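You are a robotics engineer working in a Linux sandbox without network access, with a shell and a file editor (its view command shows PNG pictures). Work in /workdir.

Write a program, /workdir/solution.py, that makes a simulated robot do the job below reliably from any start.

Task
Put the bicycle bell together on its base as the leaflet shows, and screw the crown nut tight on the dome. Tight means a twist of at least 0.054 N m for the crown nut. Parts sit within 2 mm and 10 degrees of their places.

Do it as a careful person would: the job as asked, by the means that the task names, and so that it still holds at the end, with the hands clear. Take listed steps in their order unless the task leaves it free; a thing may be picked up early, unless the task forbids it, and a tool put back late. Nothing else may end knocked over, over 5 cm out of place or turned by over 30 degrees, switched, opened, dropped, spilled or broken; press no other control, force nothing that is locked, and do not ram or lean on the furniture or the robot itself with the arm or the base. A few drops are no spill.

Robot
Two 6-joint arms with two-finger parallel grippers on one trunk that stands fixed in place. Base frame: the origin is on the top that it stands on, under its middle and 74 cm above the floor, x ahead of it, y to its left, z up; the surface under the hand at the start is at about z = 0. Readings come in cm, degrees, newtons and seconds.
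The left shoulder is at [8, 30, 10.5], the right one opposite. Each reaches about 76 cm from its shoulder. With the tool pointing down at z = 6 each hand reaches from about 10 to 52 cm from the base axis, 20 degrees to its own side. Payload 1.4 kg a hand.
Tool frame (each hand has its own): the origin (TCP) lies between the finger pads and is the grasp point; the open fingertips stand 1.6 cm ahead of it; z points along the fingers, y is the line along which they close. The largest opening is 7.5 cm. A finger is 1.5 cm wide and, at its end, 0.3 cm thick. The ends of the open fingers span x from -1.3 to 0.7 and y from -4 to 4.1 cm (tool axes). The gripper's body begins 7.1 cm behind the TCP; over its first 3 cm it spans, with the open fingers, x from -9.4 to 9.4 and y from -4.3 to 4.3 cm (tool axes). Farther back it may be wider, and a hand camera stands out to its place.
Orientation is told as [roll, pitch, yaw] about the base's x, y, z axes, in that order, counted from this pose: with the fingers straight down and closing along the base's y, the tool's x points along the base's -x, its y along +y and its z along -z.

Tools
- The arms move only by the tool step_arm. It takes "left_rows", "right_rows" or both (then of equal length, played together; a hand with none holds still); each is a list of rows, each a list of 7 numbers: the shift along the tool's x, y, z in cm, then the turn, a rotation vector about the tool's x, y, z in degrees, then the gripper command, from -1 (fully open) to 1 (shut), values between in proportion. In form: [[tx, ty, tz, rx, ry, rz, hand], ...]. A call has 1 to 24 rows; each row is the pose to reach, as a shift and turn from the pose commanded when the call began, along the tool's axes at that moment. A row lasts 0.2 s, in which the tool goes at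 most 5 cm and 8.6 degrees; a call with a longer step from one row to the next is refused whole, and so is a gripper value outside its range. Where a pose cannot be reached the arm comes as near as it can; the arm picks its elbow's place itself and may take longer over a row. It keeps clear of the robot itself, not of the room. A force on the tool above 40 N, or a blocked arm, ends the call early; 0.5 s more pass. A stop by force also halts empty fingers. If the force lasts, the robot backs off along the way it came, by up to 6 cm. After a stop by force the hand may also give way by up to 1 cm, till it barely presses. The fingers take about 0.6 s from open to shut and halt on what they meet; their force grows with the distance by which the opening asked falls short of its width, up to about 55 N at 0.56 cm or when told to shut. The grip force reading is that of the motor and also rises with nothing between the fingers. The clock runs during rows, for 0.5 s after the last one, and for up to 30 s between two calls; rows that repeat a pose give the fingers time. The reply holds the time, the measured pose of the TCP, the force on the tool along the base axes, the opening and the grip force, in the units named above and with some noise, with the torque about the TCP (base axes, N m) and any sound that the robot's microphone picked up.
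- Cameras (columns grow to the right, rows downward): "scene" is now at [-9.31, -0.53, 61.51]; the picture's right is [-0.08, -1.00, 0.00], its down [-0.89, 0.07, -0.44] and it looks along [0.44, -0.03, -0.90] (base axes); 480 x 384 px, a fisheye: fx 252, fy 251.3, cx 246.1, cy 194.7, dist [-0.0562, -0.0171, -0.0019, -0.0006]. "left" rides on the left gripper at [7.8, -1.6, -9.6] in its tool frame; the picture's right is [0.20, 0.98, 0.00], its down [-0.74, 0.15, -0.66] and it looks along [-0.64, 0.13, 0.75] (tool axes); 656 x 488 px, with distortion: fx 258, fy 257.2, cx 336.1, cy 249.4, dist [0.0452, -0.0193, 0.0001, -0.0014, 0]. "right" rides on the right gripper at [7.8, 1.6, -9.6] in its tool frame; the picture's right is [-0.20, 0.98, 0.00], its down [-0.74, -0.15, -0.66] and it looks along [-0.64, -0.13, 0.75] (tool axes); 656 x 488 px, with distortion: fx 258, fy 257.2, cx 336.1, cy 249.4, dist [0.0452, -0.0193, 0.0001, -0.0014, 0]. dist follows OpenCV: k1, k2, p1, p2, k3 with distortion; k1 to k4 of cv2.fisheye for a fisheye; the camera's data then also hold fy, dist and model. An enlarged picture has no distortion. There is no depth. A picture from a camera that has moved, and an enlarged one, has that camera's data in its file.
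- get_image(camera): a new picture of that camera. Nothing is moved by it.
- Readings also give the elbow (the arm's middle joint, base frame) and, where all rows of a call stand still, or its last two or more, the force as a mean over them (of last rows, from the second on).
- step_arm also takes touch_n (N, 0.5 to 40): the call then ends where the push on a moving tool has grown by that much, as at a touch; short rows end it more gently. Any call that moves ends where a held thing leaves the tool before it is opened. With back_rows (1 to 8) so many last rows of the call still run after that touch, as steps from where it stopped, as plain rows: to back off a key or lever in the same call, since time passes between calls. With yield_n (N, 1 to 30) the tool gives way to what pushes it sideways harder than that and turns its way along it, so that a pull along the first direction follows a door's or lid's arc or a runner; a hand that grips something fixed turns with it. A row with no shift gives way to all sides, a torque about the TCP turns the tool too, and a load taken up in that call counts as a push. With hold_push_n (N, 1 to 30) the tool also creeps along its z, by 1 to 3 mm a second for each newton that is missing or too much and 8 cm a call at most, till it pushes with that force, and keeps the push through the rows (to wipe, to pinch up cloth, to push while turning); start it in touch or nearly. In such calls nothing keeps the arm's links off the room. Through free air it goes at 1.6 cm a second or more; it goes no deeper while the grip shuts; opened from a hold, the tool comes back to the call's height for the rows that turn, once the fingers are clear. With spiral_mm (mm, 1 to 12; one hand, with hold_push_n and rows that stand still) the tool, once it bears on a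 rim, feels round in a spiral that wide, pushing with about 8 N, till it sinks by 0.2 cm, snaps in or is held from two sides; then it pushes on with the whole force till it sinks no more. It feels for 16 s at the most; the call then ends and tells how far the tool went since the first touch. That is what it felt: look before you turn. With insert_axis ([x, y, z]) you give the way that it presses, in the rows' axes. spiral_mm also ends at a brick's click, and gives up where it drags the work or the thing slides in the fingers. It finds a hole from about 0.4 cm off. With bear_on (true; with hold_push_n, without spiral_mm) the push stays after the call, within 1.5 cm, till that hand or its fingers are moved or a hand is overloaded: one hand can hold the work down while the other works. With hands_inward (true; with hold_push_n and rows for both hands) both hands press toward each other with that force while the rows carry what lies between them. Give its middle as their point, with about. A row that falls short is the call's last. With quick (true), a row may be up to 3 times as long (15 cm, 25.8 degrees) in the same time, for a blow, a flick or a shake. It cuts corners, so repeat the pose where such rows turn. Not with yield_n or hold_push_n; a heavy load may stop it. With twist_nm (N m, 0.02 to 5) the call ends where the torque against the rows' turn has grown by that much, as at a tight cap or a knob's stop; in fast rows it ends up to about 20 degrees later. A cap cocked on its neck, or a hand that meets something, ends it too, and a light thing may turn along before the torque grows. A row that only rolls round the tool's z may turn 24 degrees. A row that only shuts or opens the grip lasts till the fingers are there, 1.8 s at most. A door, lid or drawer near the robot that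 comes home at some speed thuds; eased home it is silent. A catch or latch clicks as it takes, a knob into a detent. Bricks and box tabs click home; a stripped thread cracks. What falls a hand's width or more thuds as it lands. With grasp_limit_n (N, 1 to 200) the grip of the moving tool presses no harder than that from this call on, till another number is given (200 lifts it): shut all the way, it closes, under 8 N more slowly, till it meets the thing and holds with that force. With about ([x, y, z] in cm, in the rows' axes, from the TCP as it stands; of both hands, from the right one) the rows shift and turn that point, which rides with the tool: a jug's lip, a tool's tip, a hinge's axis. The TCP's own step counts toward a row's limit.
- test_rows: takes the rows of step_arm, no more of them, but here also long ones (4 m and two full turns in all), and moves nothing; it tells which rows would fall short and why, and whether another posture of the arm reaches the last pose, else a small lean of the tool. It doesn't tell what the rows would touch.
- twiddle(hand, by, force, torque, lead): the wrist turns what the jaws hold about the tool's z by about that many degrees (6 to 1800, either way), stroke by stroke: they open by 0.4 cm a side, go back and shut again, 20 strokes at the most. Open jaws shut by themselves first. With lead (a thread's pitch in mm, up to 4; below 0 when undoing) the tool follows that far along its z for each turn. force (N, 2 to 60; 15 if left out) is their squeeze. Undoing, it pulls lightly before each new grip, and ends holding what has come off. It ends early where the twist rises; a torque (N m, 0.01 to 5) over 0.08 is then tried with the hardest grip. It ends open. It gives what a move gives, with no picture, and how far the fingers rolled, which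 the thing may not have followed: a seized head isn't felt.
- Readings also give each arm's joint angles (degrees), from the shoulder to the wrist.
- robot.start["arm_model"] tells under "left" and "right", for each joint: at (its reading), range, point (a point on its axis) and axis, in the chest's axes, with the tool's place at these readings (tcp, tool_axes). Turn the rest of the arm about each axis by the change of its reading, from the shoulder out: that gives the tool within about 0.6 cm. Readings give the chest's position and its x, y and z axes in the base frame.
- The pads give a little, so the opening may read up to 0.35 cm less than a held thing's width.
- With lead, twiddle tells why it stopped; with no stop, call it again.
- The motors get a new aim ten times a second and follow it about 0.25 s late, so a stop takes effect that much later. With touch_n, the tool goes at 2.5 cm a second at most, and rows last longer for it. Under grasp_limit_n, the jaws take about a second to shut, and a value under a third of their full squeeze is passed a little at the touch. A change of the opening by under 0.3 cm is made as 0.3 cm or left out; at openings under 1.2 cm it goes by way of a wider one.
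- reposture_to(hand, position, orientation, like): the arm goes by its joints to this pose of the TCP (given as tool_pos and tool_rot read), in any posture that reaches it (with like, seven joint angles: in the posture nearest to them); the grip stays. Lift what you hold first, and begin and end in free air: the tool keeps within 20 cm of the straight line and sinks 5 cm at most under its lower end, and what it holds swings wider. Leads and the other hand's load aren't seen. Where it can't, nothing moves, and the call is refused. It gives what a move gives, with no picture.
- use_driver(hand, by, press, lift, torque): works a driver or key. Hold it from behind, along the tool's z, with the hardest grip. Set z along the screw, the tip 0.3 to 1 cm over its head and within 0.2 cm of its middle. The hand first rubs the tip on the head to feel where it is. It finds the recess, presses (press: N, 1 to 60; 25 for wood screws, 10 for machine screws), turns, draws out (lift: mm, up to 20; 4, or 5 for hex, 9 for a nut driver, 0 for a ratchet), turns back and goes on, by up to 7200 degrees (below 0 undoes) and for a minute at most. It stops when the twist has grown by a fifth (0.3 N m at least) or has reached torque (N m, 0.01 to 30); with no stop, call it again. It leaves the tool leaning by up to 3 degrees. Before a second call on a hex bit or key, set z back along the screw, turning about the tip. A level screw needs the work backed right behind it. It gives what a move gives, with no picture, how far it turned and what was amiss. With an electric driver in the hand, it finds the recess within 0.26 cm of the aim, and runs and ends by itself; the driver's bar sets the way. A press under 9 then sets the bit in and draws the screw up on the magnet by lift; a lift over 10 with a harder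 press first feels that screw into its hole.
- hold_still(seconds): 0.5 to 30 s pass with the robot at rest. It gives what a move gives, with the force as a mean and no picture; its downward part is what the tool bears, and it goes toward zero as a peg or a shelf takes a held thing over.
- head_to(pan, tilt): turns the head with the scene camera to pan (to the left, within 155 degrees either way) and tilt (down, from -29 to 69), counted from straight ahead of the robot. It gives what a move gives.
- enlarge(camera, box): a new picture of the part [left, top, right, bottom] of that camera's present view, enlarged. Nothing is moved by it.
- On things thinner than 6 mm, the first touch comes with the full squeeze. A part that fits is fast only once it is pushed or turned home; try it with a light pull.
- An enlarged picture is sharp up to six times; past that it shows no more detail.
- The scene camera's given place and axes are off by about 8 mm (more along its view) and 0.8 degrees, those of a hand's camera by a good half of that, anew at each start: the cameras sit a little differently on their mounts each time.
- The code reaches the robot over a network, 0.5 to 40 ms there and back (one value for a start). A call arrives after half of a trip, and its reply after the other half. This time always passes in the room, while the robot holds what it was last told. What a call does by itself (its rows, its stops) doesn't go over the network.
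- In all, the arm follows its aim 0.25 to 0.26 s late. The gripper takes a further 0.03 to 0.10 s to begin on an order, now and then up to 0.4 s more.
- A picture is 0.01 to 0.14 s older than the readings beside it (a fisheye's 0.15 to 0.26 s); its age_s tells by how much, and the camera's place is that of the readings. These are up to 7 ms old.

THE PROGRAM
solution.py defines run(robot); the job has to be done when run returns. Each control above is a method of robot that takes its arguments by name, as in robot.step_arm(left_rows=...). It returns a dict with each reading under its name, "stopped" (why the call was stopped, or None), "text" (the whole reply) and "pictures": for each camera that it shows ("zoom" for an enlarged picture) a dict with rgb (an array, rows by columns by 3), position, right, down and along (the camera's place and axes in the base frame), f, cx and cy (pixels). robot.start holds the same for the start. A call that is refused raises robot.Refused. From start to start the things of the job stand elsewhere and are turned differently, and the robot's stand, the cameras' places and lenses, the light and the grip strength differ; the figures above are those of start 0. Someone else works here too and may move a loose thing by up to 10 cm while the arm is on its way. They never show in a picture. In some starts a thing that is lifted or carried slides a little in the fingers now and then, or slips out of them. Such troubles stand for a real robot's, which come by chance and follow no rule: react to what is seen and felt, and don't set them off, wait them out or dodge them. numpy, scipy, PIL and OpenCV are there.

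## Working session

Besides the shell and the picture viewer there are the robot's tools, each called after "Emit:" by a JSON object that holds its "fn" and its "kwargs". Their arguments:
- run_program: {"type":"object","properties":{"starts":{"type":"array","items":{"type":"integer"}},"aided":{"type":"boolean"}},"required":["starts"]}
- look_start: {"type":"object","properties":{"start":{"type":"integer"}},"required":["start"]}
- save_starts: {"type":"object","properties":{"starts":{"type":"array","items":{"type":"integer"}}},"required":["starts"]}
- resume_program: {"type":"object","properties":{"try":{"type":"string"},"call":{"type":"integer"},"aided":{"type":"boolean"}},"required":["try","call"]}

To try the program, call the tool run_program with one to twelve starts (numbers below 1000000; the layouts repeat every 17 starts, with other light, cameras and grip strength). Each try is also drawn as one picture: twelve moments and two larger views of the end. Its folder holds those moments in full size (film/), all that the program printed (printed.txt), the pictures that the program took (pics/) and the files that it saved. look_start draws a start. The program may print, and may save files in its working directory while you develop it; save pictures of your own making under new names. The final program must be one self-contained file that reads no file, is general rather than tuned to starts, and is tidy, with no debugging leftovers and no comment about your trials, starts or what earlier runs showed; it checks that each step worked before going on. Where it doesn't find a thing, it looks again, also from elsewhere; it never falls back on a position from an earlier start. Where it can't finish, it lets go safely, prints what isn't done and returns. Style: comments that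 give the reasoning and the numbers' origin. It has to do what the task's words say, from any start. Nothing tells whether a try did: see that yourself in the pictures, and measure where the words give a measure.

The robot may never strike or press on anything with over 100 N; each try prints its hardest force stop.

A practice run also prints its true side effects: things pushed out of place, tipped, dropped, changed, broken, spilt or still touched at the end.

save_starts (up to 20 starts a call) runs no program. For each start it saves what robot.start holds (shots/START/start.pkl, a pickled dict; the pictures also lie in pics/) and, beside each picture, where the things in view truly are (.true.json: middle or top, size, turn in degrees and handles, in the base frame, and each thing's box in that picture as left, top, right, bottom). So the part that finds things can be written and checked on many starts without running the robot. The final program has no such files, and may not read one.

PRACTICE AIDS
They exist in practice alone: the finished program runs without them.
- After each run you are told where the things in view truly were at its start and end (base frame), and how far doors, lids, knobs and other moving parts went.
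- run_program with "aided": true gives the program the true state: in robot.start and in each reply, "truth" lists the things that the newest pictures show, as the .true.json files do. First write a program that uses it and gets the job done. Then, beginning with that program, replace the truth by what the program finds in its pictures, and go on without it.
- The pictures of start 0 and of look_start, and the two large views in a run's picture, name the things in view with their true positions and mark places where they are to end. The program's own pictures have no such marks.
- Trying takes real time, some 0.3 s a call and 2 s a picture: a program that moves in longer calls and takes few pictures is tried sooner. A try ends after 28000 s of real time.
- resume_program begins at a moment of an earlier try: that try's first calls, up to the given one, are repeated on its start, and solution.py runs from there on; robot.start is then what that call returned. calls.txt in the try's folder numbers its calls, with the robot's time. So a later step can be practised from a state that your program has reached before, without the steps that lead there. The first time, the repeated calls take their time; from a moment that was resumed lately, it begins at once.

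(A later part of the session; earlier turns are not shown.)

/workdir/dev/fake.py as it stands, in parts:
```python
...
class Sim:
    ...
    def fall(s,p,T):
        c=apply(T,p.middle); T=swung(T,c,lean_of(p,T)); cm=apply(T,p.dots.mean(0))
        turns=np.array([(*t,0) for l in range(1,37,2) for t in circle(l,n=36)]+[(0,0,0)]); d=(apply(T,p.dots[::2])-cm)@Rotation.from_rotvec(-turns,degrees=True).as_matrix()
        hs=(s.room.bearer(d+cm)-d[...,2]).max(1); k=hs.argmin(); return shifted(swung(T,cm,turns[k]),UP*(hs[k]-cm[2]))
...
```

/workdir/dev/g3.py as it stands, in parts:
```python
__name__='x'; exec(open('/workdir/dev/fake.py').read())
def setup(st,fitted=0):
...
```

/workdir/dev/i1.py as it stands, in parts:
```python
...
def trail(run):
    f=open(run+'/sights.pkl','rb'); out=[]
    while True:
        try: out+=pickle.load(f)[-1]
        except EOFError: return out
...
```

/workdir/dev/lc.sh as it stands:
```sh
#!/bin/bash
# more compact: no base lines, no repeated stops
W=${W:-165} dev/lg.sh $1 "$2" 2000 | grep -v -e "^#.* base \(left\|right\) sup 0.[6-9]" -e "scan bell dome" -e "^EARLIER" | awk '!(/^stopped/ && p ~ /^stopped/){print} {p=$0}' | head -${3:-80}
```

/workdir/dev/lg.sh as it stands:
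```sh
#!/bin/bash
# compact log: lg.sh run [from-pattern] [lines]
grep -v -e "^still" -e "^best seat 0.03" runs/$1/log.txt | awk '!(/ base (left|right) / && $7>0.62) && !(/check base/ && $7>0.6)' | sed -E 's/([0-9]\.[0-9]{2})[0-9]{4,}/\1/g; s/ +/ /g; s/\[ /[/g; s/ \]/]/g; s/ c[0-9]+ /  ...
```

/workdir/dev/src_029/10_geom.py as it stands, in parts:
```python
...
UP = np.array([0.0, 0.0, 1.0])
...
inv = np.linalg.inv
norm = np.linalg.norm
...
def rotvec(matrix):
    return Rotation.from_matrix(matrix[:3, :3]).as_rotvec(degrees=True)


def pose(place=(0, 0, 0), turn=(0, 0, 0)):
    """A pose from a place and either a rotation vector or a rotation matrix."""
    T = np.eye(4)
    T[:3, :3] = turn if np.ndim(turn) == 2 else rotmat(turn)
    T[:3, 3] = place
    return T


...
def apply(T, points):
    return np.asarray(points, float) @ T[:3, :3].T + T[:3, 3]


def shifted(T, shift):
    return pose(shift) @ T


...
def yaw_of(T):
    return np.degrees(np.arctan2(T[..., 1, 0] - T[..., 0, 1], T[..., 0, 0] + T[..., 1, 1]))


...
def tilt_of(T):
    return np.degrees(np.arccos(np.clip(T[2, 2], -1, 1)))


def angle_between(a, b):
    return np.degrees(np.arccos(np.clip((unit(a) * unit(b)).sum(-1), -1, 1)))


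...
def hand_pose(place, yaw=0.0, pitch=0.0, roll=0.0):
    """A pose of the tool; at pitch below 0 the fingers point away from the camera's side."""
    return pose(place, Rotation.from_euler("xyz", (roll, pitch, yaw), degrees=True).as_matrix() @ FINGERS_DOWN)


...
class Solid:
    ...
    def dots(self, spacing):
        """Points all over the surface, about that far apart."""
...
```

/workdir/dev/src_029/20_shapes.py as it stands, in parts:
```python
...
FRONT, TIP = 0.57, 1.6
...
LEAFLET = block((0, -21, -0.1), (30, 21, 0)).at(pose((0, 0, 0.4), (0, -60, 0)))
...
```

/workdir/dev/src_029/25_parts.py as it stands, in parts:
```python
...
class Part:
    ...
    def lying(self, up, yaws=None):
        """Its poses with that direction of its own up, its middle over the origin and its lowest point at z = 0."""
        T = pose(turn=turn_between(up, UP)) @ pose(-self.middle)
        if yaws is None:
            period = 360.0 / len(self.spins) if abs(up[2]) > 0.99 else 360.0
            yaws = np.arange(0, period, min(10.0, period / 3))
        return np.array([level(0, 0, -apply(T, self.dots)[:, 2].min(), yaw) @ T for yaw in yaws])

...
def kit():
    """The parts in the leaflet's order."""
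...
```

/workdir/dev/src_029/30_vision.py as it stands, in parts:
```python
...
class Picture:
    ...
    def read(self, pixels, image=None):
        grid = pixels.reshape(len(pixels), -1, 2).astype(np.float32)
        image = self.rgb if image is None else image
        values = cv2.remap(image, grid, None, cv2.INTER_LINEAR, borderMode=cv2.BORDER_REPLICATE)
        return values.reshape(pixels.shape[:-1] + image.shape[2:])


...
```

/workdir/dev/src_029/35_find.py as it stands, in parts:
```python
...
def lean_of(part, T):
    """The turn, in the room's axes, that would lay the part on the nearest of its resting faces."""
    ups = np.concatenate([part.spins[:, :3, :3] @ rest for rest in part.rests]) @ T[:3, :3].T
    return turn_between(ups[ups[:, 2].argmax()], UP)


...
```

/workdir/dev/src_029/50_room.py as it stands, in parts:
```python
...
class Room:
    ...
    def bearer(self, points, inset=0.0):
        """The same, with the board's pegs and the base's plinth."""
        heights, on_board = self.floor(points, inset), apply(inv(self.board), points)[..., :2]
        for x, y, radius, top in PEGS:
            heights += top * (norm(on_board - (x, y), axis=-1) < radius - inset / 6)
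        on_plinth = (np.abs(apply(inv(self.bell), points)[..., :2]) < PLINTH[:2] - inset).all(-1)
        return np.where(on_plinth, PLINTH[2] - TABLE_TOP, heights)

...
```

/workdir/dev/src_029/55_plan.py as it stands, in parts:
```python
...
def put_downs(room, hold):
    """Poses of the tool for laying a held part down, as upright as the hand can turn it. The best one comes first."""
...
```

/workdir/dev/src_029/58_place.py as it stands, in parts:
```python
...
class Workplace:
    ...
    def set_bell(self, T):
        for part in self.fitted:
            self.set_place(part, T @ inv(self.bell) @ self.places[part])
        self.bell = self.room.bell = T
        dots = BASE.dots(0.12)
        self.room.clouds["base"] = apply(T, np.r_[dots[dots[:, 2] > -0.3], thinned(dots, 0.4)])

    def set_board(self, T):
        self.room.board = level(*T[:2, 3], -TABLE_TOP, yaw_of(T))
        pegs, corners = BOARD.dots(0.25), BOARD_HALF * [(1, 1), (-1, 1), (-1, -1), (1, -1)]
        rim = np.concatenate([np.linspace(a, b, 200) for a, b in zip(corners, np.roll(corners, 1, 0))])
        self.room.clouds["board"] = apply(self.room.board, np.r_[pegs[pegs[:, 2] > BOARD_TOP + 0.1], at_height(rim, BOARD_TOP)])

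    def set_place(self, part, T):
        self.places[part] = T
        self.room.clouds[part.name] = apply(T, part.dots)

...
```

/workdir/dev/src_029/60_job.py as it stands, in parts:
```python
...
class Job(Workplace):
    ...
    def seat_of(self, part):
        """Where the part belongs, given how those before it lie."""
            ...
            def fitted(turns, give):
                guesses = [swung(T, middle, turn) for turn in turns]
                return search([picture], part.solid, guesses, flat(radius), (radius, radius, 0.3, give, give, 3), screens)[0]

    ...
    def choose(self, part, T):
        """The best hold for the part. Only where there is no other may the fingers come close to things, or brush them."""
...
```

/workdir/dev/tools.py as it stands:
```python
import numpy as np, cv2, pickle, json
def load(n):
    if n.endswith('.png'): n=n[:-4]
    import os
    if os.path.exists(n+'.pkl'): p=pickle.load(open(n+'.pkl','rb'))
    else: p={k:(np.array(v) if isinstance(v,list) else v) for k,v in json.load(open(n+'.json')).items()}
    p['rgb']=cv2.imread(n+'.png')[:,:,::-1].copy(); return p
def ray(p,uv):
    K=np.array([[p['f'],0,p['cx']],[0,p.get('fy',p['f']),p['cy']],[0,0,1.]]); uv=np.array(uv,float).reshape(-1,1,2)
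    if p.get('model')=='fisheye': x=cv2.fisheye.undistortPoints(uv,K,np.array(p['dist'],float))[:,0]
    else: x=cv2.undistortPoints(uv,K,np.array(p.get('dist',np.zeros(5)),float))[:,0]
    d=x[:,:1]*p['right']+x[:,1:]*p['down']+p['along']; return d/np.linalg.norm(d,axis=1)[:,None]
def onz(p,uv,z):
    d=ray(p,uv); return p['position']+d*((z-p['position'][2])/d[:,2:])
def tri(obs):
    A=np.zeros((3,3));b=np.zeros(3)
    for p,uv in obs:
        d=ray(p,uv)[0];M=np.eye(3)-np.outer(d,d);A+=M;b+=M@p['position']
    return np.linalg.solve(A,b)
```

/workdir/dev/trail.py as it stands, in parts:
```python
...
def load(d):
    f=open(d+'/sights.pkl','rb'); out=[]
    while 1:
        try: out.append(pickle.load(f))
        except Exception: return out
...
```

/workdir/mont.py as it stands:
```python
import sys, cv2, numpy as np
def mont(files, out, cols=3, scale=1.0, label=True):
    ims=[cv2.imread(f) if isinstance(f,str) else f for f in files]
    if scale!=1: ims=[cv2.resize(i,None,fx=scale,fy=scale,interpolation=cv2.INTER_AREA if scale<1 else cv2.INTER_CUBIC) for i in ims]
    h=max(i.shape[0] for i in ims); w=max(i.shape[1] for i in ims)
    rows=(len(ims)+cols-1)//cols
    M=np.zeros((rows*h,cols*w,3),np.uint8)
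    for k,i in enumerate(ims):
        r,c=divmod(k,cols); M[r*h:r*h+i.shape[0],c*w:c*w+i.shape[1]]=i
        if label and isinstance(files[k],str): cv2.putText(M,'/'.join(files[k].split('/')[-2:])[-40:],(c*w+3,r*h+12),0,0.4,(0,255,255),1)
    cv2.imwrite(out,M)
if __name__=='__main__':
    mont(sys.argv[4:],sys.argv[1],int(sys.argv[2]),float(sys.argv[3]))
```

```bash
cd /workdir; W=190 dev/lc.sh 029_start196 "PLAN bell dome" 24; echo ...; W=190 dev/lc.sh 029_start196 "PLAN crown" 60
```

```text
PLAN bell dome right m3.79 sl0.0 pl0.93 as0.00 [29.22 -17.85 0.92] t0 [-0. 0. 20.] [0. 0. 120.] [0. 0. 0.17]
#309 t784 orient right sup 0.84 n 163 [0.31 0.04 -0.07 0.01 0.18 -0.15]
#310 t784 part bell dome sup 0.79 n 375 [0.06 -0.02 0.03 -0.02 0.01 -4.4]
 slide [0.02 0. -0.03]
#311 t786 orient right sup 0.85 n 111 [0.24 0.08 -0.08 0.12 0.03 -0.04]
#312 t786 part bell dome sup 0.90 n 375 [-0.01 0.01 0.02 -0.05 -0.08 -0.2]
 slide [0.02 0. -0.03]
 miss [0.14 -0.04 -1.06] False 0.0
#313 t792 orient right sup 0.84 n 105 [0.14 0.12 -0.06 0.05 0.17 0.08]
#314 t792 part bell dome sup 0.91 n 375 [-0.02 0.01 0.01 -0.04 -0.07 -0.37]
 slide [0.02 0. -0.03]
 miss [0.11 0.13 -0.05] False 0.0
#315 t798 orient right sup 0.86 n 108 [0.05 0.12 -0.01 0.13 0.1 0.13]
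#316 t798 part bell dome sup 0.91 n 375 [-0.01 0.01 0.02 -0.03 -0.07 0.03]
 slide [0.02 0. -0.03]
 miss [0.05 0.08 0.01] False 0.0
grasped 5.68 5.8 [0.01 -0.03 -0.05 0.09 0.1 0.22]
stopped ['time_s: 804.5', "right joints allow a turn about the tool's z of: [130.0, -120.0]", 'heard: thud', 'stopped in row 8 (right hand): the held thing left the tool; the commanded pose 
TROUBLE bell dome the right hand stopped short (stopped in row 8 (right hand): the held thing left the tool; the commanded pose is now the measured one)
lag [-0.15 0.3 0.25 -0.03 -0.14 -0.09]
lay down bell dome [20.01 18. 1.91] 8.53e-07
#319 t845 orient left sup 0.38 n 202 [0.18 -0.04 -0.45 1.89 -0.26 -0.3]
#320 t845 inspect bell dome 1.21 t0 sup 0.77 n 353 [1.36 0.46 -0.16 0.02 -0.08 -2.95]
PLAN bell dome right m3.81 sl0.0 pl1.40 as0.00 [30.08 -16.68 0.93] t0 [0. -0. -18.] [0. 0. 120.] [0. 0. 0.17]
...
PLAN crown nut right m3.72 sl0.0 pl1.40 as0.00 [36.41 -29.88 0.01] t0 [-0. -0. 46.] [0. 0. 105.] [0. 0. 0.17]
#378 t950 orient right sup 0.94 n 274 [0.18 -0.1 0. -0.14 0.02 0.2]
#379 t950 part crown nut sup 0.75 n 375 [-0.09 0.01 0.04 -0.03 -0.05 -3.67]
 slide [0.02 0.01 -0.03]
#380 t953 orient right sup 0.93 n 264 [0.21 -0.07 -0.1 -0. 0.08 0.12]
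#381 t953 part crown nut sup 0.72 n 375 [-0.01 -0.02 0.06 -0. -0. 0.52]
 slide [0.04 0.03 -0.07]
 miss [0.02 -0.05 -0.95] False 0.0
#382 t957 orient right sup 0.92 n 238 [0.18 -0.01 -0.11 0.06 0.12 0.2]
#383 t957 part crown nut sup 0.74 n 375 [-0.02 -0.01 0.02 -0.01 -0.03 -0.16]
 slide [0.04 0.03 -0.06]
 miss [0.09 -0.04 -0.05] False 0.0
grasped 1.32 1.42 [0.04 -0.07 0.04 -0.2 -0.33 0.04]
stand by left 3.95 43.54
oracle right hand would fall short: row 8, 9, 10, 11 (row 8: joint 6 at its end (1 is at the shoulder); short by 8.3 cm and 129.0 degrees; another posture of the arm reaches the last pose)
#384 t969 orient right sup 0.91 n 181 [-0.03 -0.15 -0.08 0. -0.17 -0.09]
#386 t969 orient left sup 0.84 n 240 [-0.79 0.09 -0.04 -0.22 0.87 -0.37]
#388 t969 watch crown nut sup 0.78 n 369 [0.19 -0.08 0.05 0.26 -0.02 0.]
#389 t969 watch crown nut sup 0.78 n 374 [0.07 -0.01 0.01 0.02 0.21 -0.]
 at [-0.12 -0.06 -1.24] 0.14 in hand [0.08 -0.01 0.01 0.14 0.14 -0.01] lag [-0.04 -0.08 -0.05] [0.4 0.1 0.3] 1.32
#390 t985 orient right sup 0.92 n 184 [-0.06 -0.01 -0.02 0.06 -0.04 0.01]
#392 t985 orient left sup 0.85 n 240 [-0.08 0.15 -0.07 -0.24 0.07 0.06]
#394 t985 watch crown nut sup 0.76 n 363 [-0.03 -0.08 0. -0.54 0.01 0.]
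 at [-0.07 0.01 -0.84] 0.54 in hand [-0. -0.01 0. -0.55 0.05 0.06] lag [-0.08 -0.02 -0.05] [-1. -1. 0.2] 1.32
#395 t987 orient right sup 0.90 n 179 [-0.04 0.02 -0.05 0.01 0.02 0.01]
#397 t987 orient left sup 0.85 n 240 [-0.02 0.1 -0.1 -0.21 0.04 -0.05]
#399 t987 watch crown nut sup 0.80 n 364 [-0.07 -0.05 0.02 0.02 0.04 -0.]
 at [-0.04 0.05 -0.81] 0.37 in hand [-0.01 0. 0. 0.05 0.12 0.06] lag [-0.08 0.01 -0.02] [0.7 0.5 0.2] 1.32
#400 t994 orient right sup 0.91 n 181 [0.04 -0.1 -0.05 0.14 0.02 -0.13]
#402 t994 orient left sup 0.84 n 240 [-0.01 0.07 -0.13 -0.22 0. -0.05]
#404 t994 watch crown nut sup 0.79 n 363 [0.09 -0.01 0.01 -0.1 -0.05 -0.]
 at [0.05 -0.05 -0.81] 0.04 in hand [0.01 0. 0. -0.09 -0.06 -0.04] lag [0.04 -0.08 -0.09] [0. 0.9 0.] 1.32
#405 t1000 orient right sup 0.91 n 185 [0.01 -0.02 -0.04 0.11 0. -0.13]
#407 t1000 orient left sup 0.85 n 240 [0.02 0.07 -0.12 -0.22 0.02 -0.09]
#409 t1000 watch crown nut sup 0.75 n 365 [0. -0. 0.04 0.07 -1.77 0.]
 at [0.01 -0.05 -0.82] 1.77 in hand [0. 0. 0.03 0.07 -1.75 -0.05] lag [-0.01 0. -0.12] [-1.3 -0.9 -0.5] 1.32
#410 t1002 orient right sup 0.92 n 179 [-0. -0.03 -0.01 0.07 -0.02 0.11]
#412 t1002 orient left sup 0.85 n 238 [0.04 0.07 -0.13 -0.22 0.05 -0.12]
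#414 t1002 watch crown nut sup 0.78 n 363 [-0.02 -0.04 -0.05 0.18 1.58 0.]
 at [-0.02 0.03 -0.56] 1.17 in hand [-0.01 -0.01 -0.04 0.15 1.62 0.14] lag [0. -0.02 0.01] [0.6 -0.9 -0.5] 1.32
#415 t1050 orient right sup 0.90 n 174 [-0.09 -0.1 -0.08 -0.05 0.02 -0.1]
#417 t1050 orient left sup 0.86 n 236 [0.08 0.09 -0.11 -0.18 0.1 -0.1]
#419 t1050 watch crown nut sup 0.80 n 349 [0.01 0.02 -0.09 0.5 0.24 -0.]
twiddled fingers rolled: 520.0; strokes: 4; stopped: the grip shut on nothing height 0.36 -68.29 0.0
#420 t1058 orient right sup 0.91 n 176 [-0. -0.12 -0.09 -0.03 0.14 -0.1]
#422 t1058 orient left sup 0.86 n 235 [0.08 0.07 -0.12 -0.2 0.08 -0.11]
#424 t1058 watch crown nut sup 0.80 n 349 [0. -0.01 0. 0.15 -0.43 0.]
 miss [-0.21 -0.09 -0.83] True 0.0
TROUBLE crown nut the fingers don't get around the crown nut
lag [0.3 0.13 0.28 0.53 0.34 -0.15]
#426 t1076 orient left sup 0.48 n 188 [-0.01 0.05 -0.05 0.69 -2.37 1.37]
#427 t1076 inspect crown nut 1.08 t0 sup 0.73 n 375 [0.87 0.23 -0.12 -0.05 -0.07 7.22]
stand by right 4.27 35.26
oracle left hand would fall short: row 8, 9, 10, 11 (row 8: joint 6 at its end (1 is at the shoulder); short by 7.8 cm and 130.0 degrees; another posture of the arm reaches the last pose)
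#428 t1086 orient left sup 0.59 n 190 [0. 0.09 -0.19 0.58 -2.82 0.56]
#430 t1086 orient right sup 0.88 n 247 [-0.27 0.17 0.04 0.18 0.13 0.24]
#432 t1086 watch crown nut sup 0.83 n 474 [-0.9 -0.13 0.11 0.15 -0.01 0.]
PLAN crown nut right m3.60 sl0.0 pl1.40 as0.00 [28.07 -7.02 10.08] t0 [-0. -0. 127.] [0. 0. 105.] [0. 0. 0.17]
stand by left 4.43 43.41
oracle right hand would fall short: row 8, 9, 10, 11 (row 8: joint 6 at its end (1 is at the shoulder); short by 8.3 cm and 129.0 degrees; another posture of the arm reaches the last pose)
```

```bash
cd /workdir; r=runs/029_start196; grep -n -i "twiddle" $r/calls.txt | head -20; ls $r/pics | tail -5; python3 - <<'EOF'
exec(open('/workdir/dev/env.py').read())
f=open('/workdir/runs/029_start196/sights.pkl','rb')
while True:
    try: side,ang,tool,T,bell,cov,sup,trail=pickle.load(f)
    except EOFError: break
    t=trail[-1][2]
    if side=='right' and t>980:
        true=bell@inv(T)@tool; print(round(t),sup.round(2),ang.round(1),(inv(bell)@true@pose(TIP*UP))[:3,3].round(2),rotvec(true@inv(hand_pose((0,0,0),yaw_of(true@inv(hand_pose((0,0,0))))))).round(1))
EOF
```

```text
922:922 1049.8 s twiddle
999:999 1184.1 s twiddle
1014:1014 1234.2 s twiddle
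1090:1090 1355.8 s twiddle
1178:1178 1494.1 s twiddle
997_zoom.png
998_zoom.json
998_zoom.png
999_zoom.json
999_zoom.png
985 0.82 [ 53.2  13.5  89.3  74.   87.7 -49.9] [ 0.07 -0.07  3.66] [ 0.1 -0.   0. ]
987 0.82 [ 53.4  14.1  88.7  74.6  87.7 -49.8] [ 0.05 -0.09  3.63] [-0.3  0.3  0. ]
994 0.82 [ 53.1  14.1  88.8  74.5  87.2 -49.6] [-0.04  0.    3.62] [-0.1  0.5 -0. ]
1000 0.83 [ 53.1  14.2  88.7  74.5  87.2 -49.6] [-0.   -0.    3.61] [-0.   0.5 -0. ]
1002 0.82 [ 53.6  14.8  88.6  74.8  88.2 -49.4] [ 0.02 -0.08  3.38] [-1.3  0.3 -0. ]
1050 0.84 [ 54.9  12.2  90.2  75.6  88.1 -68.3] [0.19 0.15 4.08] [-1.2  0.3  0. ]
1058 0.85 [ 54.7  10.3  92.4  73.5  88.  -68.7] [0.18 0.15 4.06] [ 0.3 -0.8  0. ]
1086 0.78 [ -2.9 -25.2 115.9  81.9  67.  -74.9] [ -4.42 -21.09   6.88] [20.9 -5.6  0. ]
1107 0.83 [ 55.3  10.7  87.4  79.2  87.  -70.3] [-0.5   0.35  6.04] [0.1 0.8 0. ]
1110 0.85 [ 54.7  10.   92.2  74.4  87.6 -70.3] [-0.09  0.05  4.27] [ 0.2 -0.  -0. ]
1117 0.86 [ 54.8  10.1  94.5  72.   87.6 -70.4] [-0.02  0.07  3.19] [ 0.2 -0.  -0. ]
1120 0.85 [ 54.8  10.2  94.3  72.3  87.8 -70.5] [0.02 0.01 3.27] [-0. -0.  0.]
1184 0.85 [38.9  6.4 97.8 72.7 87.5 93.7] [-0.1  -0.02  3.63] [-0.6 -0.6 -0. ]
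1191 0.86 [38.3  6.8 98.9 71.4 87.  93.1] [-0.01 -0.05  3.02] [-0.4 -0.   0. ]
1234 0.83 [ 54.7  10.2  92.8  73.6  87.4 -70.4] [0.01 0.09 3.88] [ 0.3  0.2 -0. ]
1242 0.85 [ 55.   10.   93.3  73.2  88.2 -70.4] [0.02 0.1  3.86] [-0.1 -0.6  0. ]
1270 0.78 [ 30.6  -2.6  99.1  68.9  53.4 -69.1] [ 0.71 -1.79  8.28] [34.6  9.3 -0. ]
1291 0.82 [39.8 12.9 84.8 79.2 87.1 61.2] [0.08 0.27 6.01] [-0.2 -0.5  0. ]
1295 0.83 [39.5 12.3 90.2 74.7 87.1 61.1] [-0.09  0.03  3.93] [-0.4 -0.2  0. ]
1300 0.8 [39.3 12.3 92.5 72.2 87.1 61. ] [0.06 0.02 2.97] [-0.2 -0.4 -0. ]
1304 0.81 [39.3 12.4 92.6 72.1 87.  61.1] [ 0.1  -0.03  2.89] [-0.2 -0.4 -0. ]
1356 0.81 [ 55.    9.5  94.   73.1  88.  -74.1] [0.03 0.04 3.79] [-0.1 -0.2  0. ]
1364 0.84 [ 55.2   9.4  94.1  73.   88.4 -74.3] [0.07 0.09 3.83] [-0.2 -0.7 -0. ]
1398 0.78 [  6.6 -12.  112.6  73.6  66.1 -80.8] [  1.04 -17.42   4.59] [22.1 -0.3  0. ]
1419 0.85 [ 52.6  15.4  81.6  79.4  87.1 -42.1] [-0.01  0.56  5.98] [ 1.2 -0.3 -0. ]
1424 0.82 [ 52.4  14.7  87.3  74.9  87.4 -42. ] [ 0.02 -0.02  3.89] [ 0.3 -0.2 -0. ]
1430 0.81 [ 52.6  14.6  89.9  72.5  87.5 -41.8] [-0.15  0.01  2.8 ] [ 0.1 -0.  -0. ]
1437 0.8 [ 52.5  14.8  89.6  72.6  87.4 -41.9] [-0.03  0.07  2.84] [ 0.2 -0.1  0. ]
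1440 0.8 [ 52.6  14.8  89.5  72.6  87.5 -41.9] [-0.02  0.05  2.88] [ 0.2 -0.2  0. ]
1494 0.71 [47.2 17.9 84.3 75.1 87.4 -2. ] [ 0.01 -0.    3.45] [-0.  -0.3 -0. ]
1501 0.75 [47.  18.1 85.1 73.7 87.2 -2.1] [0.16 0.12 2.87] [ 0.2 -0.3 -0. ]
1508 0.73 [47.  18.  85.3 73.8 87.  -2.1] [0.06 0.09 2.91] [ 0.3 -0.1  0. ]
1510 0.77 [47.6 18.1 85.3 73.9 86.8 -7. ] [ 0.19 -0.01  2.82] [ 0.3  0.2 -0. ]
1516 0.75 [48.  17.9 85.4 73.7 87.4 -6.6] [0.01 0.11 2.86] [ 0.1 -0.3 -0. ]
1553 0.67 [44.4 18.1 82.1 77.1 87.5 18.9] [0.2  0.29 4.31] [-0.5 -0.4  0. ]
```

```bash
cd /workdir; W=190 dev/lg.sh 029_start200 "PLAN keeper" 75 | grep -v -e "base \(left\|right\)"; echo; W=170 dev/lc.sh 029_start198 "scan" 16
```

```text
PLAN keeper link right m3.02 sl0.0 pl1.40 as0.00 [32.04 6.48 1.73] t0 [0. -5. 90.] [-0. -5. 49.] [0. 0.23 0.04]
#121 t318 orient right sup 0.87 n 165 [0.01 -0.05 -0.01 -0.3 -0.26 -0.02]
#122 t318 part keeper link sup 0.98 n 375 [0.01 0.03 -0.03 -0.01 -0.01 0.07]
 slide [-0. -0.02 0.03]
#123 t319 orient right sup 0.88 n 156 [0.11 -0.06 0.04 -0.09 -0.18 -0.08]
#124 t319 part keeper link sup 0.97 n 342 [0.01 -0. 0.01 -0. 0.01 -0.11]
 slide [0. 0. -0.]
 miss [0.09 -0. -1.01] False 0.0
#125 t325 orient right sup 0.88 n 214 [-0.03 0.02 0.01 -0.09 -0.09 -0.03]
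#126 t325 part keeper link sup 0.81 n 339 [-0.02 0. -0. -0.01 0.01 0.15]
 slide [0. 0. -0.]
 miss [0. 0.03 0.12] False 0.0
#127 t331 orient right sup 0.89 n 211 [-0.03 0.02 0.02 0.02 -0.07 -0.02]
#128 t331 part keeper link sup 0.90 n 300 [-0. -0. 0. -0.02 0.01 -0.06]
 slide [0. 0. -0.]
 miss [0.05 0.1 0.11] False 0.0
#129 t334 orient right sup 0.89 n 213 [-0.02 0. -0.04 -0.08 0.01 0.06]
#130 t334 part keeper link sup 0.97 n 286 [0.01 -0.01 -0.02 -0.02 0.02 -0.04]
 slide [-0. -0.02 0.03]
 miss [-0. 0.01 -0.06] False 0.0
grasped 2.79 2.88 [-0.03 -0. -0.01 -0.27 -0.13 -0.03]
stand by left 3.87 32.78
#133 t346 watch keeper link sup 0.90 n 574 [-0.06 0.08 0.21 0.13 -0.1 0.09]
#134 t346 watch keeper link sup 0.90 n 571 [-0. 0.04 0.21 0. -0. 0.09]
 at [0.04 -0.13 -3.62] 0.16 in hand [-0. 0.04 0.21 0.01 -0.01 0.08] lag [-0.04 0.03 0.11] [-0.3 -0.2 0.9] 2.78
best seat 0.15 0.12 [0. 0. 0.] 0.27
#137 t353 watch keeper link sup 0.89 n 538 [-0.07 0.01 -0.01 -0.3 -0.04 0.02]
 at [0.05 -0.04 -1.68] 0.20 in hand [0. -0. -0. -0.27 -0.02 -0.08] lag [-0.06 0. -0.13] [0.2 1.5 -0.6] 2.78
#140 t359 watch keeper link sup 0.91 n 525 [-0.03 0.01 -0.01 0.07 -0.03 0.04]
 at [0.03 -0.02 -0.47] 0.23 in hand [-0. 0. -0.01 0.06 -0.03 0.04] lag [-0.07 -0.05 0.03] [0.8 0.5 0.7] 2.78
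#143 t361 watch keeper link sup 0.90 n 527 [-0.08 0. 0.03 0.04 -0.04 0.06]
 at [-0. -0.05 -0.23] 0.11 in hand [-0. -0.01 0.01 0. -0.04 -0.03] lag [-0.02 -0.05 0.1] [0.4 0.6 2.2] 2.79
#146 t362 watch keeper link sup 0.92 n 528 [-0.01 -0. 0.01 -0.05 0.01 0.02]
 at [0. -0.04 -0.21] 0.16 in hand [-0. -0. 0.01 -0.07 0.01 0.01] lag [-0.01 -0.01 0.18] [1.6 2.3 6.4] 2.79
best seat 0.15 0.12 [0. 0. 0.] 0.16
#149 t363 watch keeper link sup 0.91 n 526 [-0. 0.01 0.03 0.07 0.04 -0.01]
 at [0. -0.02 -0.2] 0.23 in hand [-0. 0. -0. 0.03 0. 0.] lag [-0.03 0. 0.24] [0.8 1.9 5.8] 2.79
#152 t367 watch keeper link sup 0.91 n 595 [-0.03 -0.01 0.01 0.03 -0.06 -0.52]
FINAL keeper link [-0.03 -0.01 0.01 0.03 -0.06 -0.52] 0.91
#153 t367 watch thumb lever sup 0.83 n 292 [-0.02 -0.04 -0. 0.29 -0.02 -10.6]
EARLIER thumb lever [-0.02 -0.02 -0. 0.08 -0.03 -10.64] 0.83
UNSEATED thumb lever
#154 t367 watch lever spring sup 0.77 n 462 [0.12 -0.05 -0. -2.14 -0.16 3.2]
EARLIER lever spring [-0. -0. 0.02 -1.17 -0.04 0.4] 0.77
#155 t367 watch double gear sup 0.80 n 394 [-0.02 -0.02 -0. 0.02 -0.4 0.]
EARLIER double gear [-0.02 -0. 0.01 0.1 -0.2 0.] 0.79
#157 t384 orient right sup 0.88 n 251 [0.07 0.11 -0.09 0.08 0.02 0.19]
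#158 t384 inspect thumb lever 1.06 t0 sup 0.83 n 184 [0.74 -0.06 0.09 -0.03 -0.01 -10.74]
stand by left 6.60 29.54
#161 t391 watch thumb lever sup 0.85 n 331 [0.05 -0. -0.09 -0.14 0.05 0.04]
PLAN thumb lever right m3.51 sl0.0 pl1.40 as0.00 [31.74 -2.02 7.1] t0 [0. -5. 79.] [-0. -5. 90.] [-2.65 0.03 0.32]
stand by left 4.65 34.46
#164 t406 watch thumb lever sup 0.82 n 330 [0. -0. 0. -0.03 -0.09 0.03]
#167 t408 watch thumb lever sup 0.79 n 328 [0. 0. 0. -0.03 0.06 -0.08]
 miss [-0. -0.06 -1.07] False 0.0
#170 t412 watch thumb lever sup 0.82 n 313 [0. 0. 0. 0.12 -0.11 -0.02]
 miss [0.03 -0. -0.05] False 0.0
grasped 0.79 0.91 [-0.03 -0.04 -0.03 -0.33 -0.12 -0.14]
#173 t414 watch thumb lever sup 0.82 n 278 [-0.01 -0.04 0.04 0.6 -1.2 0.12]
#174 t414 watch thumb lever sup 0.82 n 276 [0.02 -0.09 0.05 0.58 -1.22 0.09]
 at [-0.01 0.03 -0.03] 1.56 in hand [0.02 -0.09 0.05 0.62 -1.22 0.1] lag [-0.05 -0. 0.11] [0. 1.1 3.2] 0.79
#177 t422 watch thumb lever sup 0.81 n 279 [-0.01 0. -0.03 0.02 0.75 0.13]
 at [-0.02 0.01 -0.01] 0.63 in hand [-0.01 -0.01 -0.01 -0.03 0.78 0.18] lag [-0.06 0.01 0.13] [0.6 0.3 1.7] 0.79
#180 t425 watch thumb lever sup 0.83 n 316 [0.02 -0.01 -0. -0.13 0. 0.41]
FINAL thumb lever [0.02 -0.01 -0. -0.13 0. 0.41] 0.83
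#181 t425 watch lever spring sup 0.73 n 480 [-0.08 0.04 -0. -0.6 0.16 -0.23]
EARLIER lever spring [-0.01 0. 0.02 -1.78 0.1 1.78] 0.73
#182 t425 watch double gear sup 0.74 n 352 [0.01 0.01 0.01 0.04 0.19 0.]
EARLIER double gear [-0. 0.01 0.02 0.15 -0.01 -0.] 0.73
#183 t425 watch keeper link sup 0.92 n 535 [0.03 0.01 0. 0.04 0. 0.35]
EARLIER keeper link [0.01 0. 0.01 0.07 -0.06 -0.17] 0.91
#185 t445 orient right sup 0.72 n 243 [0.08 0.1 -0.11 -0.13 0.08 -0.17]
#186 t445 inspect rotor arm 2.03 t0 sup 0.91 n 375 [-0.02 -0.04 0.06 0.05 0. 3.18]
PLAN rotor arm left m3.18 sl0.0 pl1.40 as0.00 [20.21 -1.69 0.02] t0 [0. -15. 3.] [0. -15. -90.] [0.08 0. 0.86]
#187 t474 orient left sup 0.81 n 190 [0.04 -0.15 -0.1 0.26 -0.17 0.25]

#6 t8 scan thumb lever 1.12 sup 0.73 n 244 [6.39 13.51 -5.36 -0.57 -0.28 -0.46]
#7 t8 scan double gear 1.23 sup 0.64 n 170 [-1.07 13.55 -5.55 2.79 -0.08 -6.49]
#8 t8 scan keeper link 1.31 sup 0.91 n 100 [-1.1 8.54 -5.35 -0.82 -10.88 179.34]
#9 t8 scan rotor arm 1.16 sup 0.79 n 167 [-13.9 2.57 -7.08 1.36 1.94 59.43]
#10 t8 scan first striker ring 1.71 sup 0.81 n 124 [-6.22 -8.52 -5.38 1.02 -1.74 -13.35]
#11 t8 scan second striker ring 1.71 sup 0.81 n 113 [-6.21 -13.55 -5.38 0.94 -2.74 -14.24]
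#13 t8 scan crown nut 1.68 sup 0.86 n 84 [-0.9 21.97 -7.07 1.92 -1.34 7.13]
#14 t8 scan lever spring 0.60 sup 0.99 n 39 [21.65 -25.84 -6.72 11.49 134.85 109.89]
#15 t31 fingers left sup 0.86 n 298 [-0.15 -0.09 -0.53 -0.04 -0.39 0.23]
#20 t50 fingers right sup 0.89 n 312 [-0.34 -0.41 0.81 0.33 -0.06 0.37]
#27 t74 orient left sup 0.91 n 208 [0.02 0.05 0.04 0.11 -0.05 -0.04]
#28 t74 inspect thumb lever 1.15 t0 sup 0.77 n 270 [0.91 0.06 0.06 -0. -0.01 0.65]
PLAN thumb lever left m3.46 sl0.0 pl1.40 as0.00 [39.51 16.96 1.71] t0 [-0. -0. 1.] [0. 0. 1.] [-2.65 0. 0.12]
#29 t83 orient left sup 0.87 n 258 [0.01 0.08 0.07 0.04 0.34 -0.1]
#30 t83 part thumb lever sup 0.78 n 246 [-0. 0.07 -0. 0.01 0.01 0.07]
 slide [0. 0. -0.]
```

```bash
cd /workdir; cat dev/j2.py; r=runs/029_start198; grep "scan lever spring" $r/log.txt | cut -c1-140; python3 mont.py /tmp/m.png 4 0.55 $r/n014_0.jpg $r/n063_0.jpg $r/n065_0.jpg $r/n067_0.jpg $r/n069_0.jpg $r/n097_0.jpg $r/n099_0.jpg $r/n105_0.jpg $r/n107_0.jpg $r/n011_0.jpg
```

```text
__name__='x'; exec(open('/workdir/dev/j1.py').read())
for run in sorted(glob.glob('/workdir/runs/02[68]_*'))[int(sys.argv[1])::2]:
    J,tiles,true=headset(run); L=open(run+'/log.txt').read()
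    for k in (1,4,7):
        part=J.parts[k]; screens=J.all_screens(part)+J.arm_screens(); m=re.search(r'PLAN '+part.name+r'.*?\[(.*?)\]',L); true=np.array([float(v) for v in m.group(1).split()]) if m else np.zeros(3)
        print(run[-12:],part.name[:6],' '.join(f"{'*' if norm((f.T[:3,3]-true)[:2])<2 else ''}{f.score:.2f}/{f.clearness:.2f}" for f in J.candidates(part,tiles,screens,5)),flush=True)
#14 t8 c24 scan lever spring 0.60 sup 0.99 n 39 [ 21.65 -25.84  -6.72  11.49 134.85 109.89]
```

View /tmp/m.png

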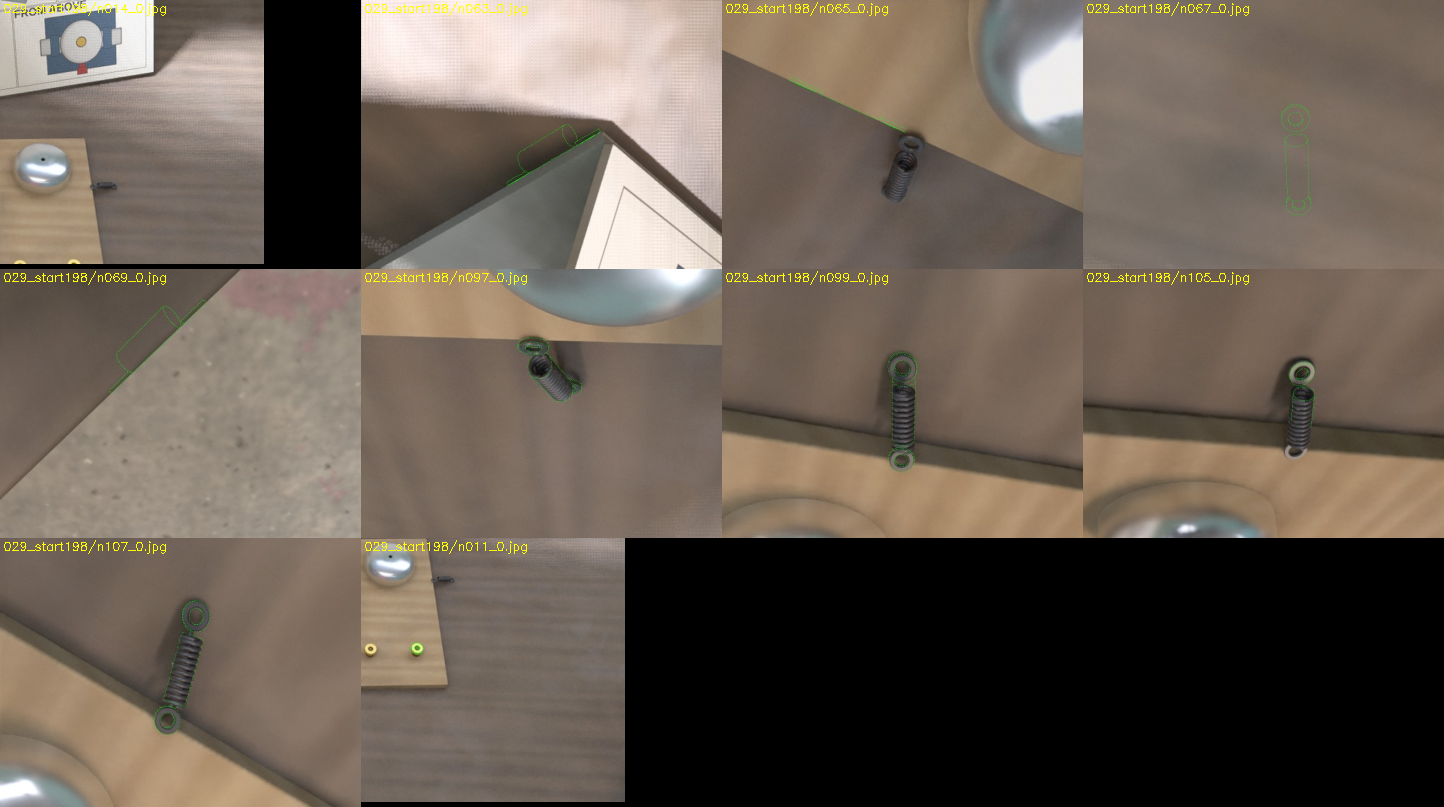

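```bash
cd /workdir; for f in runs/02[0-9]*/log.txt; do n=$(grep -c "^PLAN" $f); s=$(grep -E "^TROUBLE.*(left the tool|slipped|isn't in the fingers)" $f | cut -c9-28 | tr '\n' ';'); echo "$(basename $(dirname $f)) plans $n: $s"; done; python3 - <<'EOF'
exec(open('/workdir/dev/env.py').read())
for p in kit():
    print(p.name,len(p.grips),round(p.size,2),round(p.girth,2))
    for r in p.rests:
        a=angle_between(p.grips[:,:3,2][:,None],-(p.spins[:,:3,:3]@r)[None]).min(1)
        print('   ',r.round(2),'least lean',a.min().round(),(a<43).sum())
EOF
```

```text
020_start119 plans 11: 
020_start120 plans 15: 
020_start121 plans 22: 
020_start122 plans 15: 
020_start123 plans 6: 
020_start124 plans 7: 
020_start125 plans 11: 
020_start126 plans 4: 
020_start128 plans 1: 
020_start130 plans 10: keeper link the keep;
020_start132 plans 14: 
020_start133 plans 8: 
021_start121 plans 0: 
021_start123 plans 0: 
021_start124 plans 0: 
021_start128 plans 0: 
024_start14 plans 0: 
025_start14 plans 0: 
026_start136 plans 11: 
026_start137 plans 11: 
026_start139 plans 21: lever spring the lef;
026_start141 plans 12: 
026_start143 plans 14: lever spring the lef;
026_start144 plans 10: 
026_start145 plans 6: 
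026_start146 plans 8: lever spring the lev;
026_start147 plans 14: 
026_start149 plans 13: thumb lever the left;
026_start151 plans 10: 
026_start152 plans 11: 
027_start162 plans 0: 
027_start163 plans 0: 
027_start166 plans 0: 
027_start170 plans 0: 
027_start174 plans 0: 
028_start179 plans 10: 
028_start180 plans 13: lever spring the lef;
028_start183 plans 20: crown nut the right ;
028_start190 plans 11: 
029_start192 plans 2: thumb lever the righ;
029_start196 plans 14: bell dome the right ;
029_start198 plans 10: 
029_start200 plans 11: 
thumb lever 248 4.63 3.03
    [0. 0. 1.] least lean 0.0 92
    [-0.17  0.13 -0.98] least lean 7.0 64
    [0.19 0.98 0.  ] least lean 61.0 0
    [ 0.11 -0.92 -0.38] least lean 67.0 0
    [ 0.21 -0.94  0.25] least lean 46.0 0
    [ 1. -0.  0.] least lean 20.0 16
lever spring 4700 3.22 1.26
    [0. 0. 1.] least lean 0.0 1218
    [-0.    0.97 -0.24] least lean 1.0 68
    [ 0.    0.56 -0.83] least lean 1.0 1045
double gear 144 1.93 1.63
    [0. 0. 1.] least lean 0.0 34
    [ 0. -0. -1.] least lean 0.0 34
    [0.24 0.97 0.  ] least lean 7.0 68
keeper link 720 2.88 1.26
    [0. 0. 1.] least lean 0.0 170
    [ 0. -1. -0.] least lean 0.0 204
rotor arm 288 4.3 1.84
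    [0. 0. 1.] least lean 0.0 68
    [ 0. -1.  0.] least lean 0.0 68
    [ 0.   -0.81 -0.59] least lean 1.0 68
    [-0.  0. -1.] least lean 0.0 68
    [-0.5  -0.21  0.84] least lean 12.0 96
first striker ring 144 1.3 1.11
    [0. 0. 1.] least lean 0.0 34
    [-0.1  1.   0. ] least lean 6.0 68
second striker ring 144 1.3 1.11
    [0. 0. 1.] least lean 0.0 34
    [-0.1  1.   0. ] least lean 6.0 68
bell dome 144 5.82 4.95
    [0. 0. 1.] least lean 0.0 34
    [-0. -0. -1.] least lean 0.0 34
crown nut 144 1.39 1.18
    [0. 0. 1.] least lean 0.0 34
    [ 0.  0. -1.] least lean 0.0 34
    [ 0.29 -0.96  0.  ] least lean 2.0 68
```

```bash
cd /workdir; cat > dev/k1.py <<'EOF'
# planning bench: random landings of each part; is there a hold?
__name__='x'; exec(open('/workdir/dev/fake.py').read())
def setup(st,k):
    S=Sim(st); J=Job(S); J.set_bell(S.W); J.set_board(S.W); J.leaflet=S.L; J.room.clouds['leaflet']=apply(S.L,LEAFLET.dots(1.))
    for i,p in enumerate(J.parts):
        if i<k: J.set_place(p,J.seat_of(p)); J.fitted.append(p)
        elif i>k: J.set_place(p,S.T[i])
    return S,J
def landing(S,J,p,rng):
    while True:
        spot=apply(S.W,(rng.uniform(-13,13),rng.uniform(-20,20),-6)); r=rng.integers(len(p.rests))
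        T=S.fall(p,shifted(p.lying(p.rests[r],[rng.uniform(0,360)])[0],spot)); d=apply(T,p.dots)
        others=np.concatenate([c for n,c in J.room.clouds.items() if n not in (p.name,'board')])
        g=cKDTree(others).query(d[d[:,2]>d[:,2].min()+.3] if (d[:,2]>d[:,2].min()+.3).any() else d)[0].min()
        c=apply(T,p.dots.mean(0))
        if g>.2 and c[2]-J.room.bearer(c[None])[0]<p.size/2: return T,r
if 1:
    rng=np.random.default_rng(int(sys.argv[1])); out=[]
    for k in map(int,sys.argv[2].split(',')):
        for st in (0,5,8,14,16):
            S,J=setup(st,k); p=J.parts[k]
            for n in range(int(sys.argv[3])):
                T,r=landing(S,J,p,rng); J.set_place(p,T); sl=[0]
                def note(*w):
                    if w[0]=='PLAN': sl[0]=w[3]
                try:
                    h=J.choose(p,T); res='direct' if h.goal is not None else 'turn'
                    if res=='turn':
                        t=put_downs(J.room,h); res+=f' {tilt_of(t[0]@h.held):.0f}' if t else ' NOPUT'
                    res+=f' sl{sl[0]} pl{h.play:.2f}'
                except Trouble: res='NONE'
                print(p.name[:12],st,'rest',r,f'lean {norm(lean_of(p,T)):.0f}',apply(inv(S.W)@T,p.middle).round(1),res,flush=True); out.append((st,k,T,res))
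    pickle.dump(out,open(f'/tmp/k1_{sys.argv[1]}.pkl','wb'))
EOF
(OMP_NUM_THREADS=1 python3 dev/k1.py 1 0,2,3,7 8 > /tmp/k1a.txt 2>&1 &); time OMP_NUM_THREADS=1 python3 dev/k1.py 2 1,4,5,8 8 > /tmp/k1b.txt 2>&1; sleep 10; cat /tmp/k1a.txt /tmp/k1b.txt | awk '{k=$1" "$2; n[k]++; if(/NONE/)a[k]++; if(/turn/)t[k]++; if(/NOPUT/)p[k]++} END{for(k in n)print k,n[k],"none",a[k],"turn",t[k],"noput",p[k]}'; grep -h -E "NONE|NOPUT|sl0.25" /tmp/k1a.txt /tmp/k1b.txt | head -70
```

```text
thumb lever 40 none 11 turn 18 noput 
crown nut 40 none  turn 31 noput 
made up 8 none  turn  noput 
double gear 40 none 2 turn 24 noput 
bell dome 27 none  turn 13 noput 
rotor arm 40 none 2 turn 21 noput 
keeper link 40 none 2 turn 22 noput 
first strike 40 none 2 turn 20 noput 
lever spring 40 none 3 turn 29 noput 
thumb lever 5 rest 2 lean 35 [ 2.4 -9.6 -5.3] NONE
thumb lever 5 rest 5 lean 35 [ 5.8 13.6 -4.1] turn 13 sl0.25 pl0.16
thumb lever 5 rest 2 lean 25 [-9.1 -0.7 -5.6] NONE
thumb lever 8 rest 4 lean 9 [  8.6 -17.5  -5.9] NONE
thumb lever 8 rest 3 lean 35 [ 9.5  5.3 -5.4] NONE
thumb lever 8 rest 4 lean 35 [-3.3 -3.1 -2.5] NONE
thumb lever 8 rest 2 lean 35 [-10.2 -11.9  -5.6] turn 0 sl0.25 pl0.43
thumb lever 14 rest 4 lean 35 [10.9  7.7 -5.4] NONE
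thumb lever 14 rest 3 lean 10 [-11.   -0.5  -5.8] NONE
thumb lever 14 rest 4 lean 19 [-9.8  9.4 -5.6] NONE
thumb lever 14 rest 4 lean 35 [12.3  5.1 -6. ] NONE
thumb lever 16 rest 2 lean 29 [-7.6 16.2 -5.6] NONE
thumb lever 16 rest 0 lean 0 [13.  -9.5 -6.6] turn 0 sl0.25 pl1.40
thumb lever 16 rest 4 lean 35 [ 2.8 12.3 -5.1] NONE
thumb lever 16 rest 3 lean 35 [  6.8 -18.9  -6.3] turn 100 sl0.25 pl0.43
double gear 5 rest 2 lean 35 [-2.2 -1.5 -2.8] NONE
double gear 16 rest 1 lean 0 [11.   6.6 -6.8] NONE
keeper link 0 rest 1 lean 0 [-5.6 17.9 -6.7] turn 60 sl0.25 pl0.43
keeper link 5 rest 1 lean 35 [-2.8  1.3 -3.2] NONE
keeper link 5 rest 0 lean 0 [-2.1 -1.1 -3.4] NONE
keeper link 8 rest 0 lean 35 [10.2 -3.2 -6.1] turn 8 sl0.25 pl0.43
keeper link 16 rest 0 lean 0 [-2.4 -0.6 -3.4] turn 0 sl0.25 pl0.64
lever spring 0 rest 2 lean 19 [11.  -1.2 -6.8] NONE
lever spring 5 rest 2 lean 19 [-2.4  0.7 -3.3] NONE
lever spring 5 rest 1 lean 0 [-12.    8.1  -6.8] turn 10 sl0.25 pl0.43
lever spring 8 rest 2 lean 0 [ 0.1 17.5 -6.8] turn 106 sl0.25 pl0.43
lever spring 14 rest 2 lean 1 [-1.1  6.7 -5.9] turn 120 sl0.25 pl0.16
lever spring 16 rest 2 lean 1 [12.3  4.2 -6.8] NONE
rotor arm 0 rest 1 lean 0 [12.3 -9.3 -6.6] NONE
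rotor arm 0 rest 3 lean 27 [10.8  9.5 -5.8] NONE
rotor arm 8 rest 4 lean 35 [ 12.7 -10.1  -6.2] direct sl0.25 pl0.43
rotor arm 8 rest 4 lean 35 [11.5  4.7 -6.2] direct sl0.25 pl0.43
rotor arm 14 rest 1 lean 31 [-10.2  -2.8  -5.7] turn 15 sl0.25 pl0.43
rotor arm 16 rest 3 lean 29 [10.9 -0.7 -5.9] turn 100 sl0.25 pl0.43
rotor arm 16 rest 3 lean 19 [11.8 11.1 -6.2] turn 75 sl0.25 pl0.16
first strike 0 rest 0 lean 0 [10.9 12.7 -6.9] direct sl0.25 pl0.43
first strike 0 rest 1 lean 35 [-10.6   9.2  -6.5] turn 30 sl0.25 pl0.53
first strike 5 rest 1 lean 35 [10.9 -9.8 -6.5] NONE
first strike 16 rest 1 lean 35 [-2.4  0.8 -3. ] NONE
crown nut 16 rest 1 lean 0 [-3.6  0.5 -3.1] turn 85 sl0.25 pl1.40
real	2m26.925s
user	2m16.329s
sys	0m3.754s
```

```bash
cd /workdir; for d in runs/026_* runs/028_* runs/029_*; do echo "$d $(ls $d/pics | grep -c png) first $(stat -c %y $(ls $d/n*.pkl | head -1) | cut -c12-19) last $(stat -c %y $d/log.txt | cut -c12-19) film $(stat -c %y $d/film.png | cut -c12-19) $(grep -o ' c[0-9]* ' $d/log.txt | tail -1) $(tail -1 $d/calls.txt | cut -c1-30)"; done
```

```text
runs/026_start136 345 first 10:15:05 last 11:04:48 film 00:00:00  c237  835 1110.3 s step_arm
runs/026_start137 407 first 10:15:05 last 11:18:56 film 00:00:00  c337  1054 1404.1 s step_arm
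runs/026_start139 486 first 10:15:05 last 11:14:19 film 00:00:00  c298  1321 1457.9 s step_arm
runs/026_start141 427 first 10:15:42 last 11:15:40 film 00:00:00  c334  1054 1360.7 s step_arm
runs/026_start143 390 first 10:15:38 last 11:06:27 film 00:00:00  c243  1012 1170.3 s step_arm
runs/026_start144 328 first 10:15:39 last 11:02:17 film 00:00:00  c226  766 981.4 s step_arm
runs/026_start145 364 first 10:15:38 last 11:26:54 film 00:00:00  c1081  941 1955.6 s step_arm
runs/026_start146 310 first 10:15:06 last 11:08:50 film 00:00:00  c537  835 1293.1 s step_arm
runs/026_start147 448 first 10:14:22 last 11:30:35 film 00:00:00  c322  1177 1783.6 s step_arm
runs/026_start149 535 first 10:14:21 last 11:20:03 film 00:00:00  c673  1147 1692.7 s step_arm
runs/026_start151 345 first 10:14:23 last 11:14:27 film 00:00:00  c217  1005 1260.8 s step_arm
runs/026_start152 353 first 10:14:19 last 11:05:32 film 00:00:00  c242  857 1151.7 s step_arm
runs/028_start179 271 first 11:56:05 last 12:19:20 film 00:00:00  c291  550 760.1 s step_arm
runs/028_start180 670 first 11:56:03 last 13:02:25 film 00:00:00  c786  1519 2224.5 s step_arm
runs/028_start183 1110 first 11:56:13 last 13:14:51 film 00:00:00  c434  2208 1971.7 s step_arm
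runs/028_start190 555 first 11:56:13 last 12:47:21 film 00:00:00  c260  1306 1459.5 s step_arm
runs/029_start192 203 first 13:36:22 last 13:55:11 film 00:00:00  c324  342 579.4 s step_arm
runs/029_start196 577 first 13:36:21 last 14:34:25 film 00:00:00  c440  1257 1563.0 s step_arm
runs/029_start198 544 first 13:36:17 last 14:55:24 film 00:00:00  c741  1202 2098.3 s step_arm
runs/029_start200 467 first 13:36:19 last 14:29:17 film 00:00:00  c371  1066 1355.6 s step_arm
```

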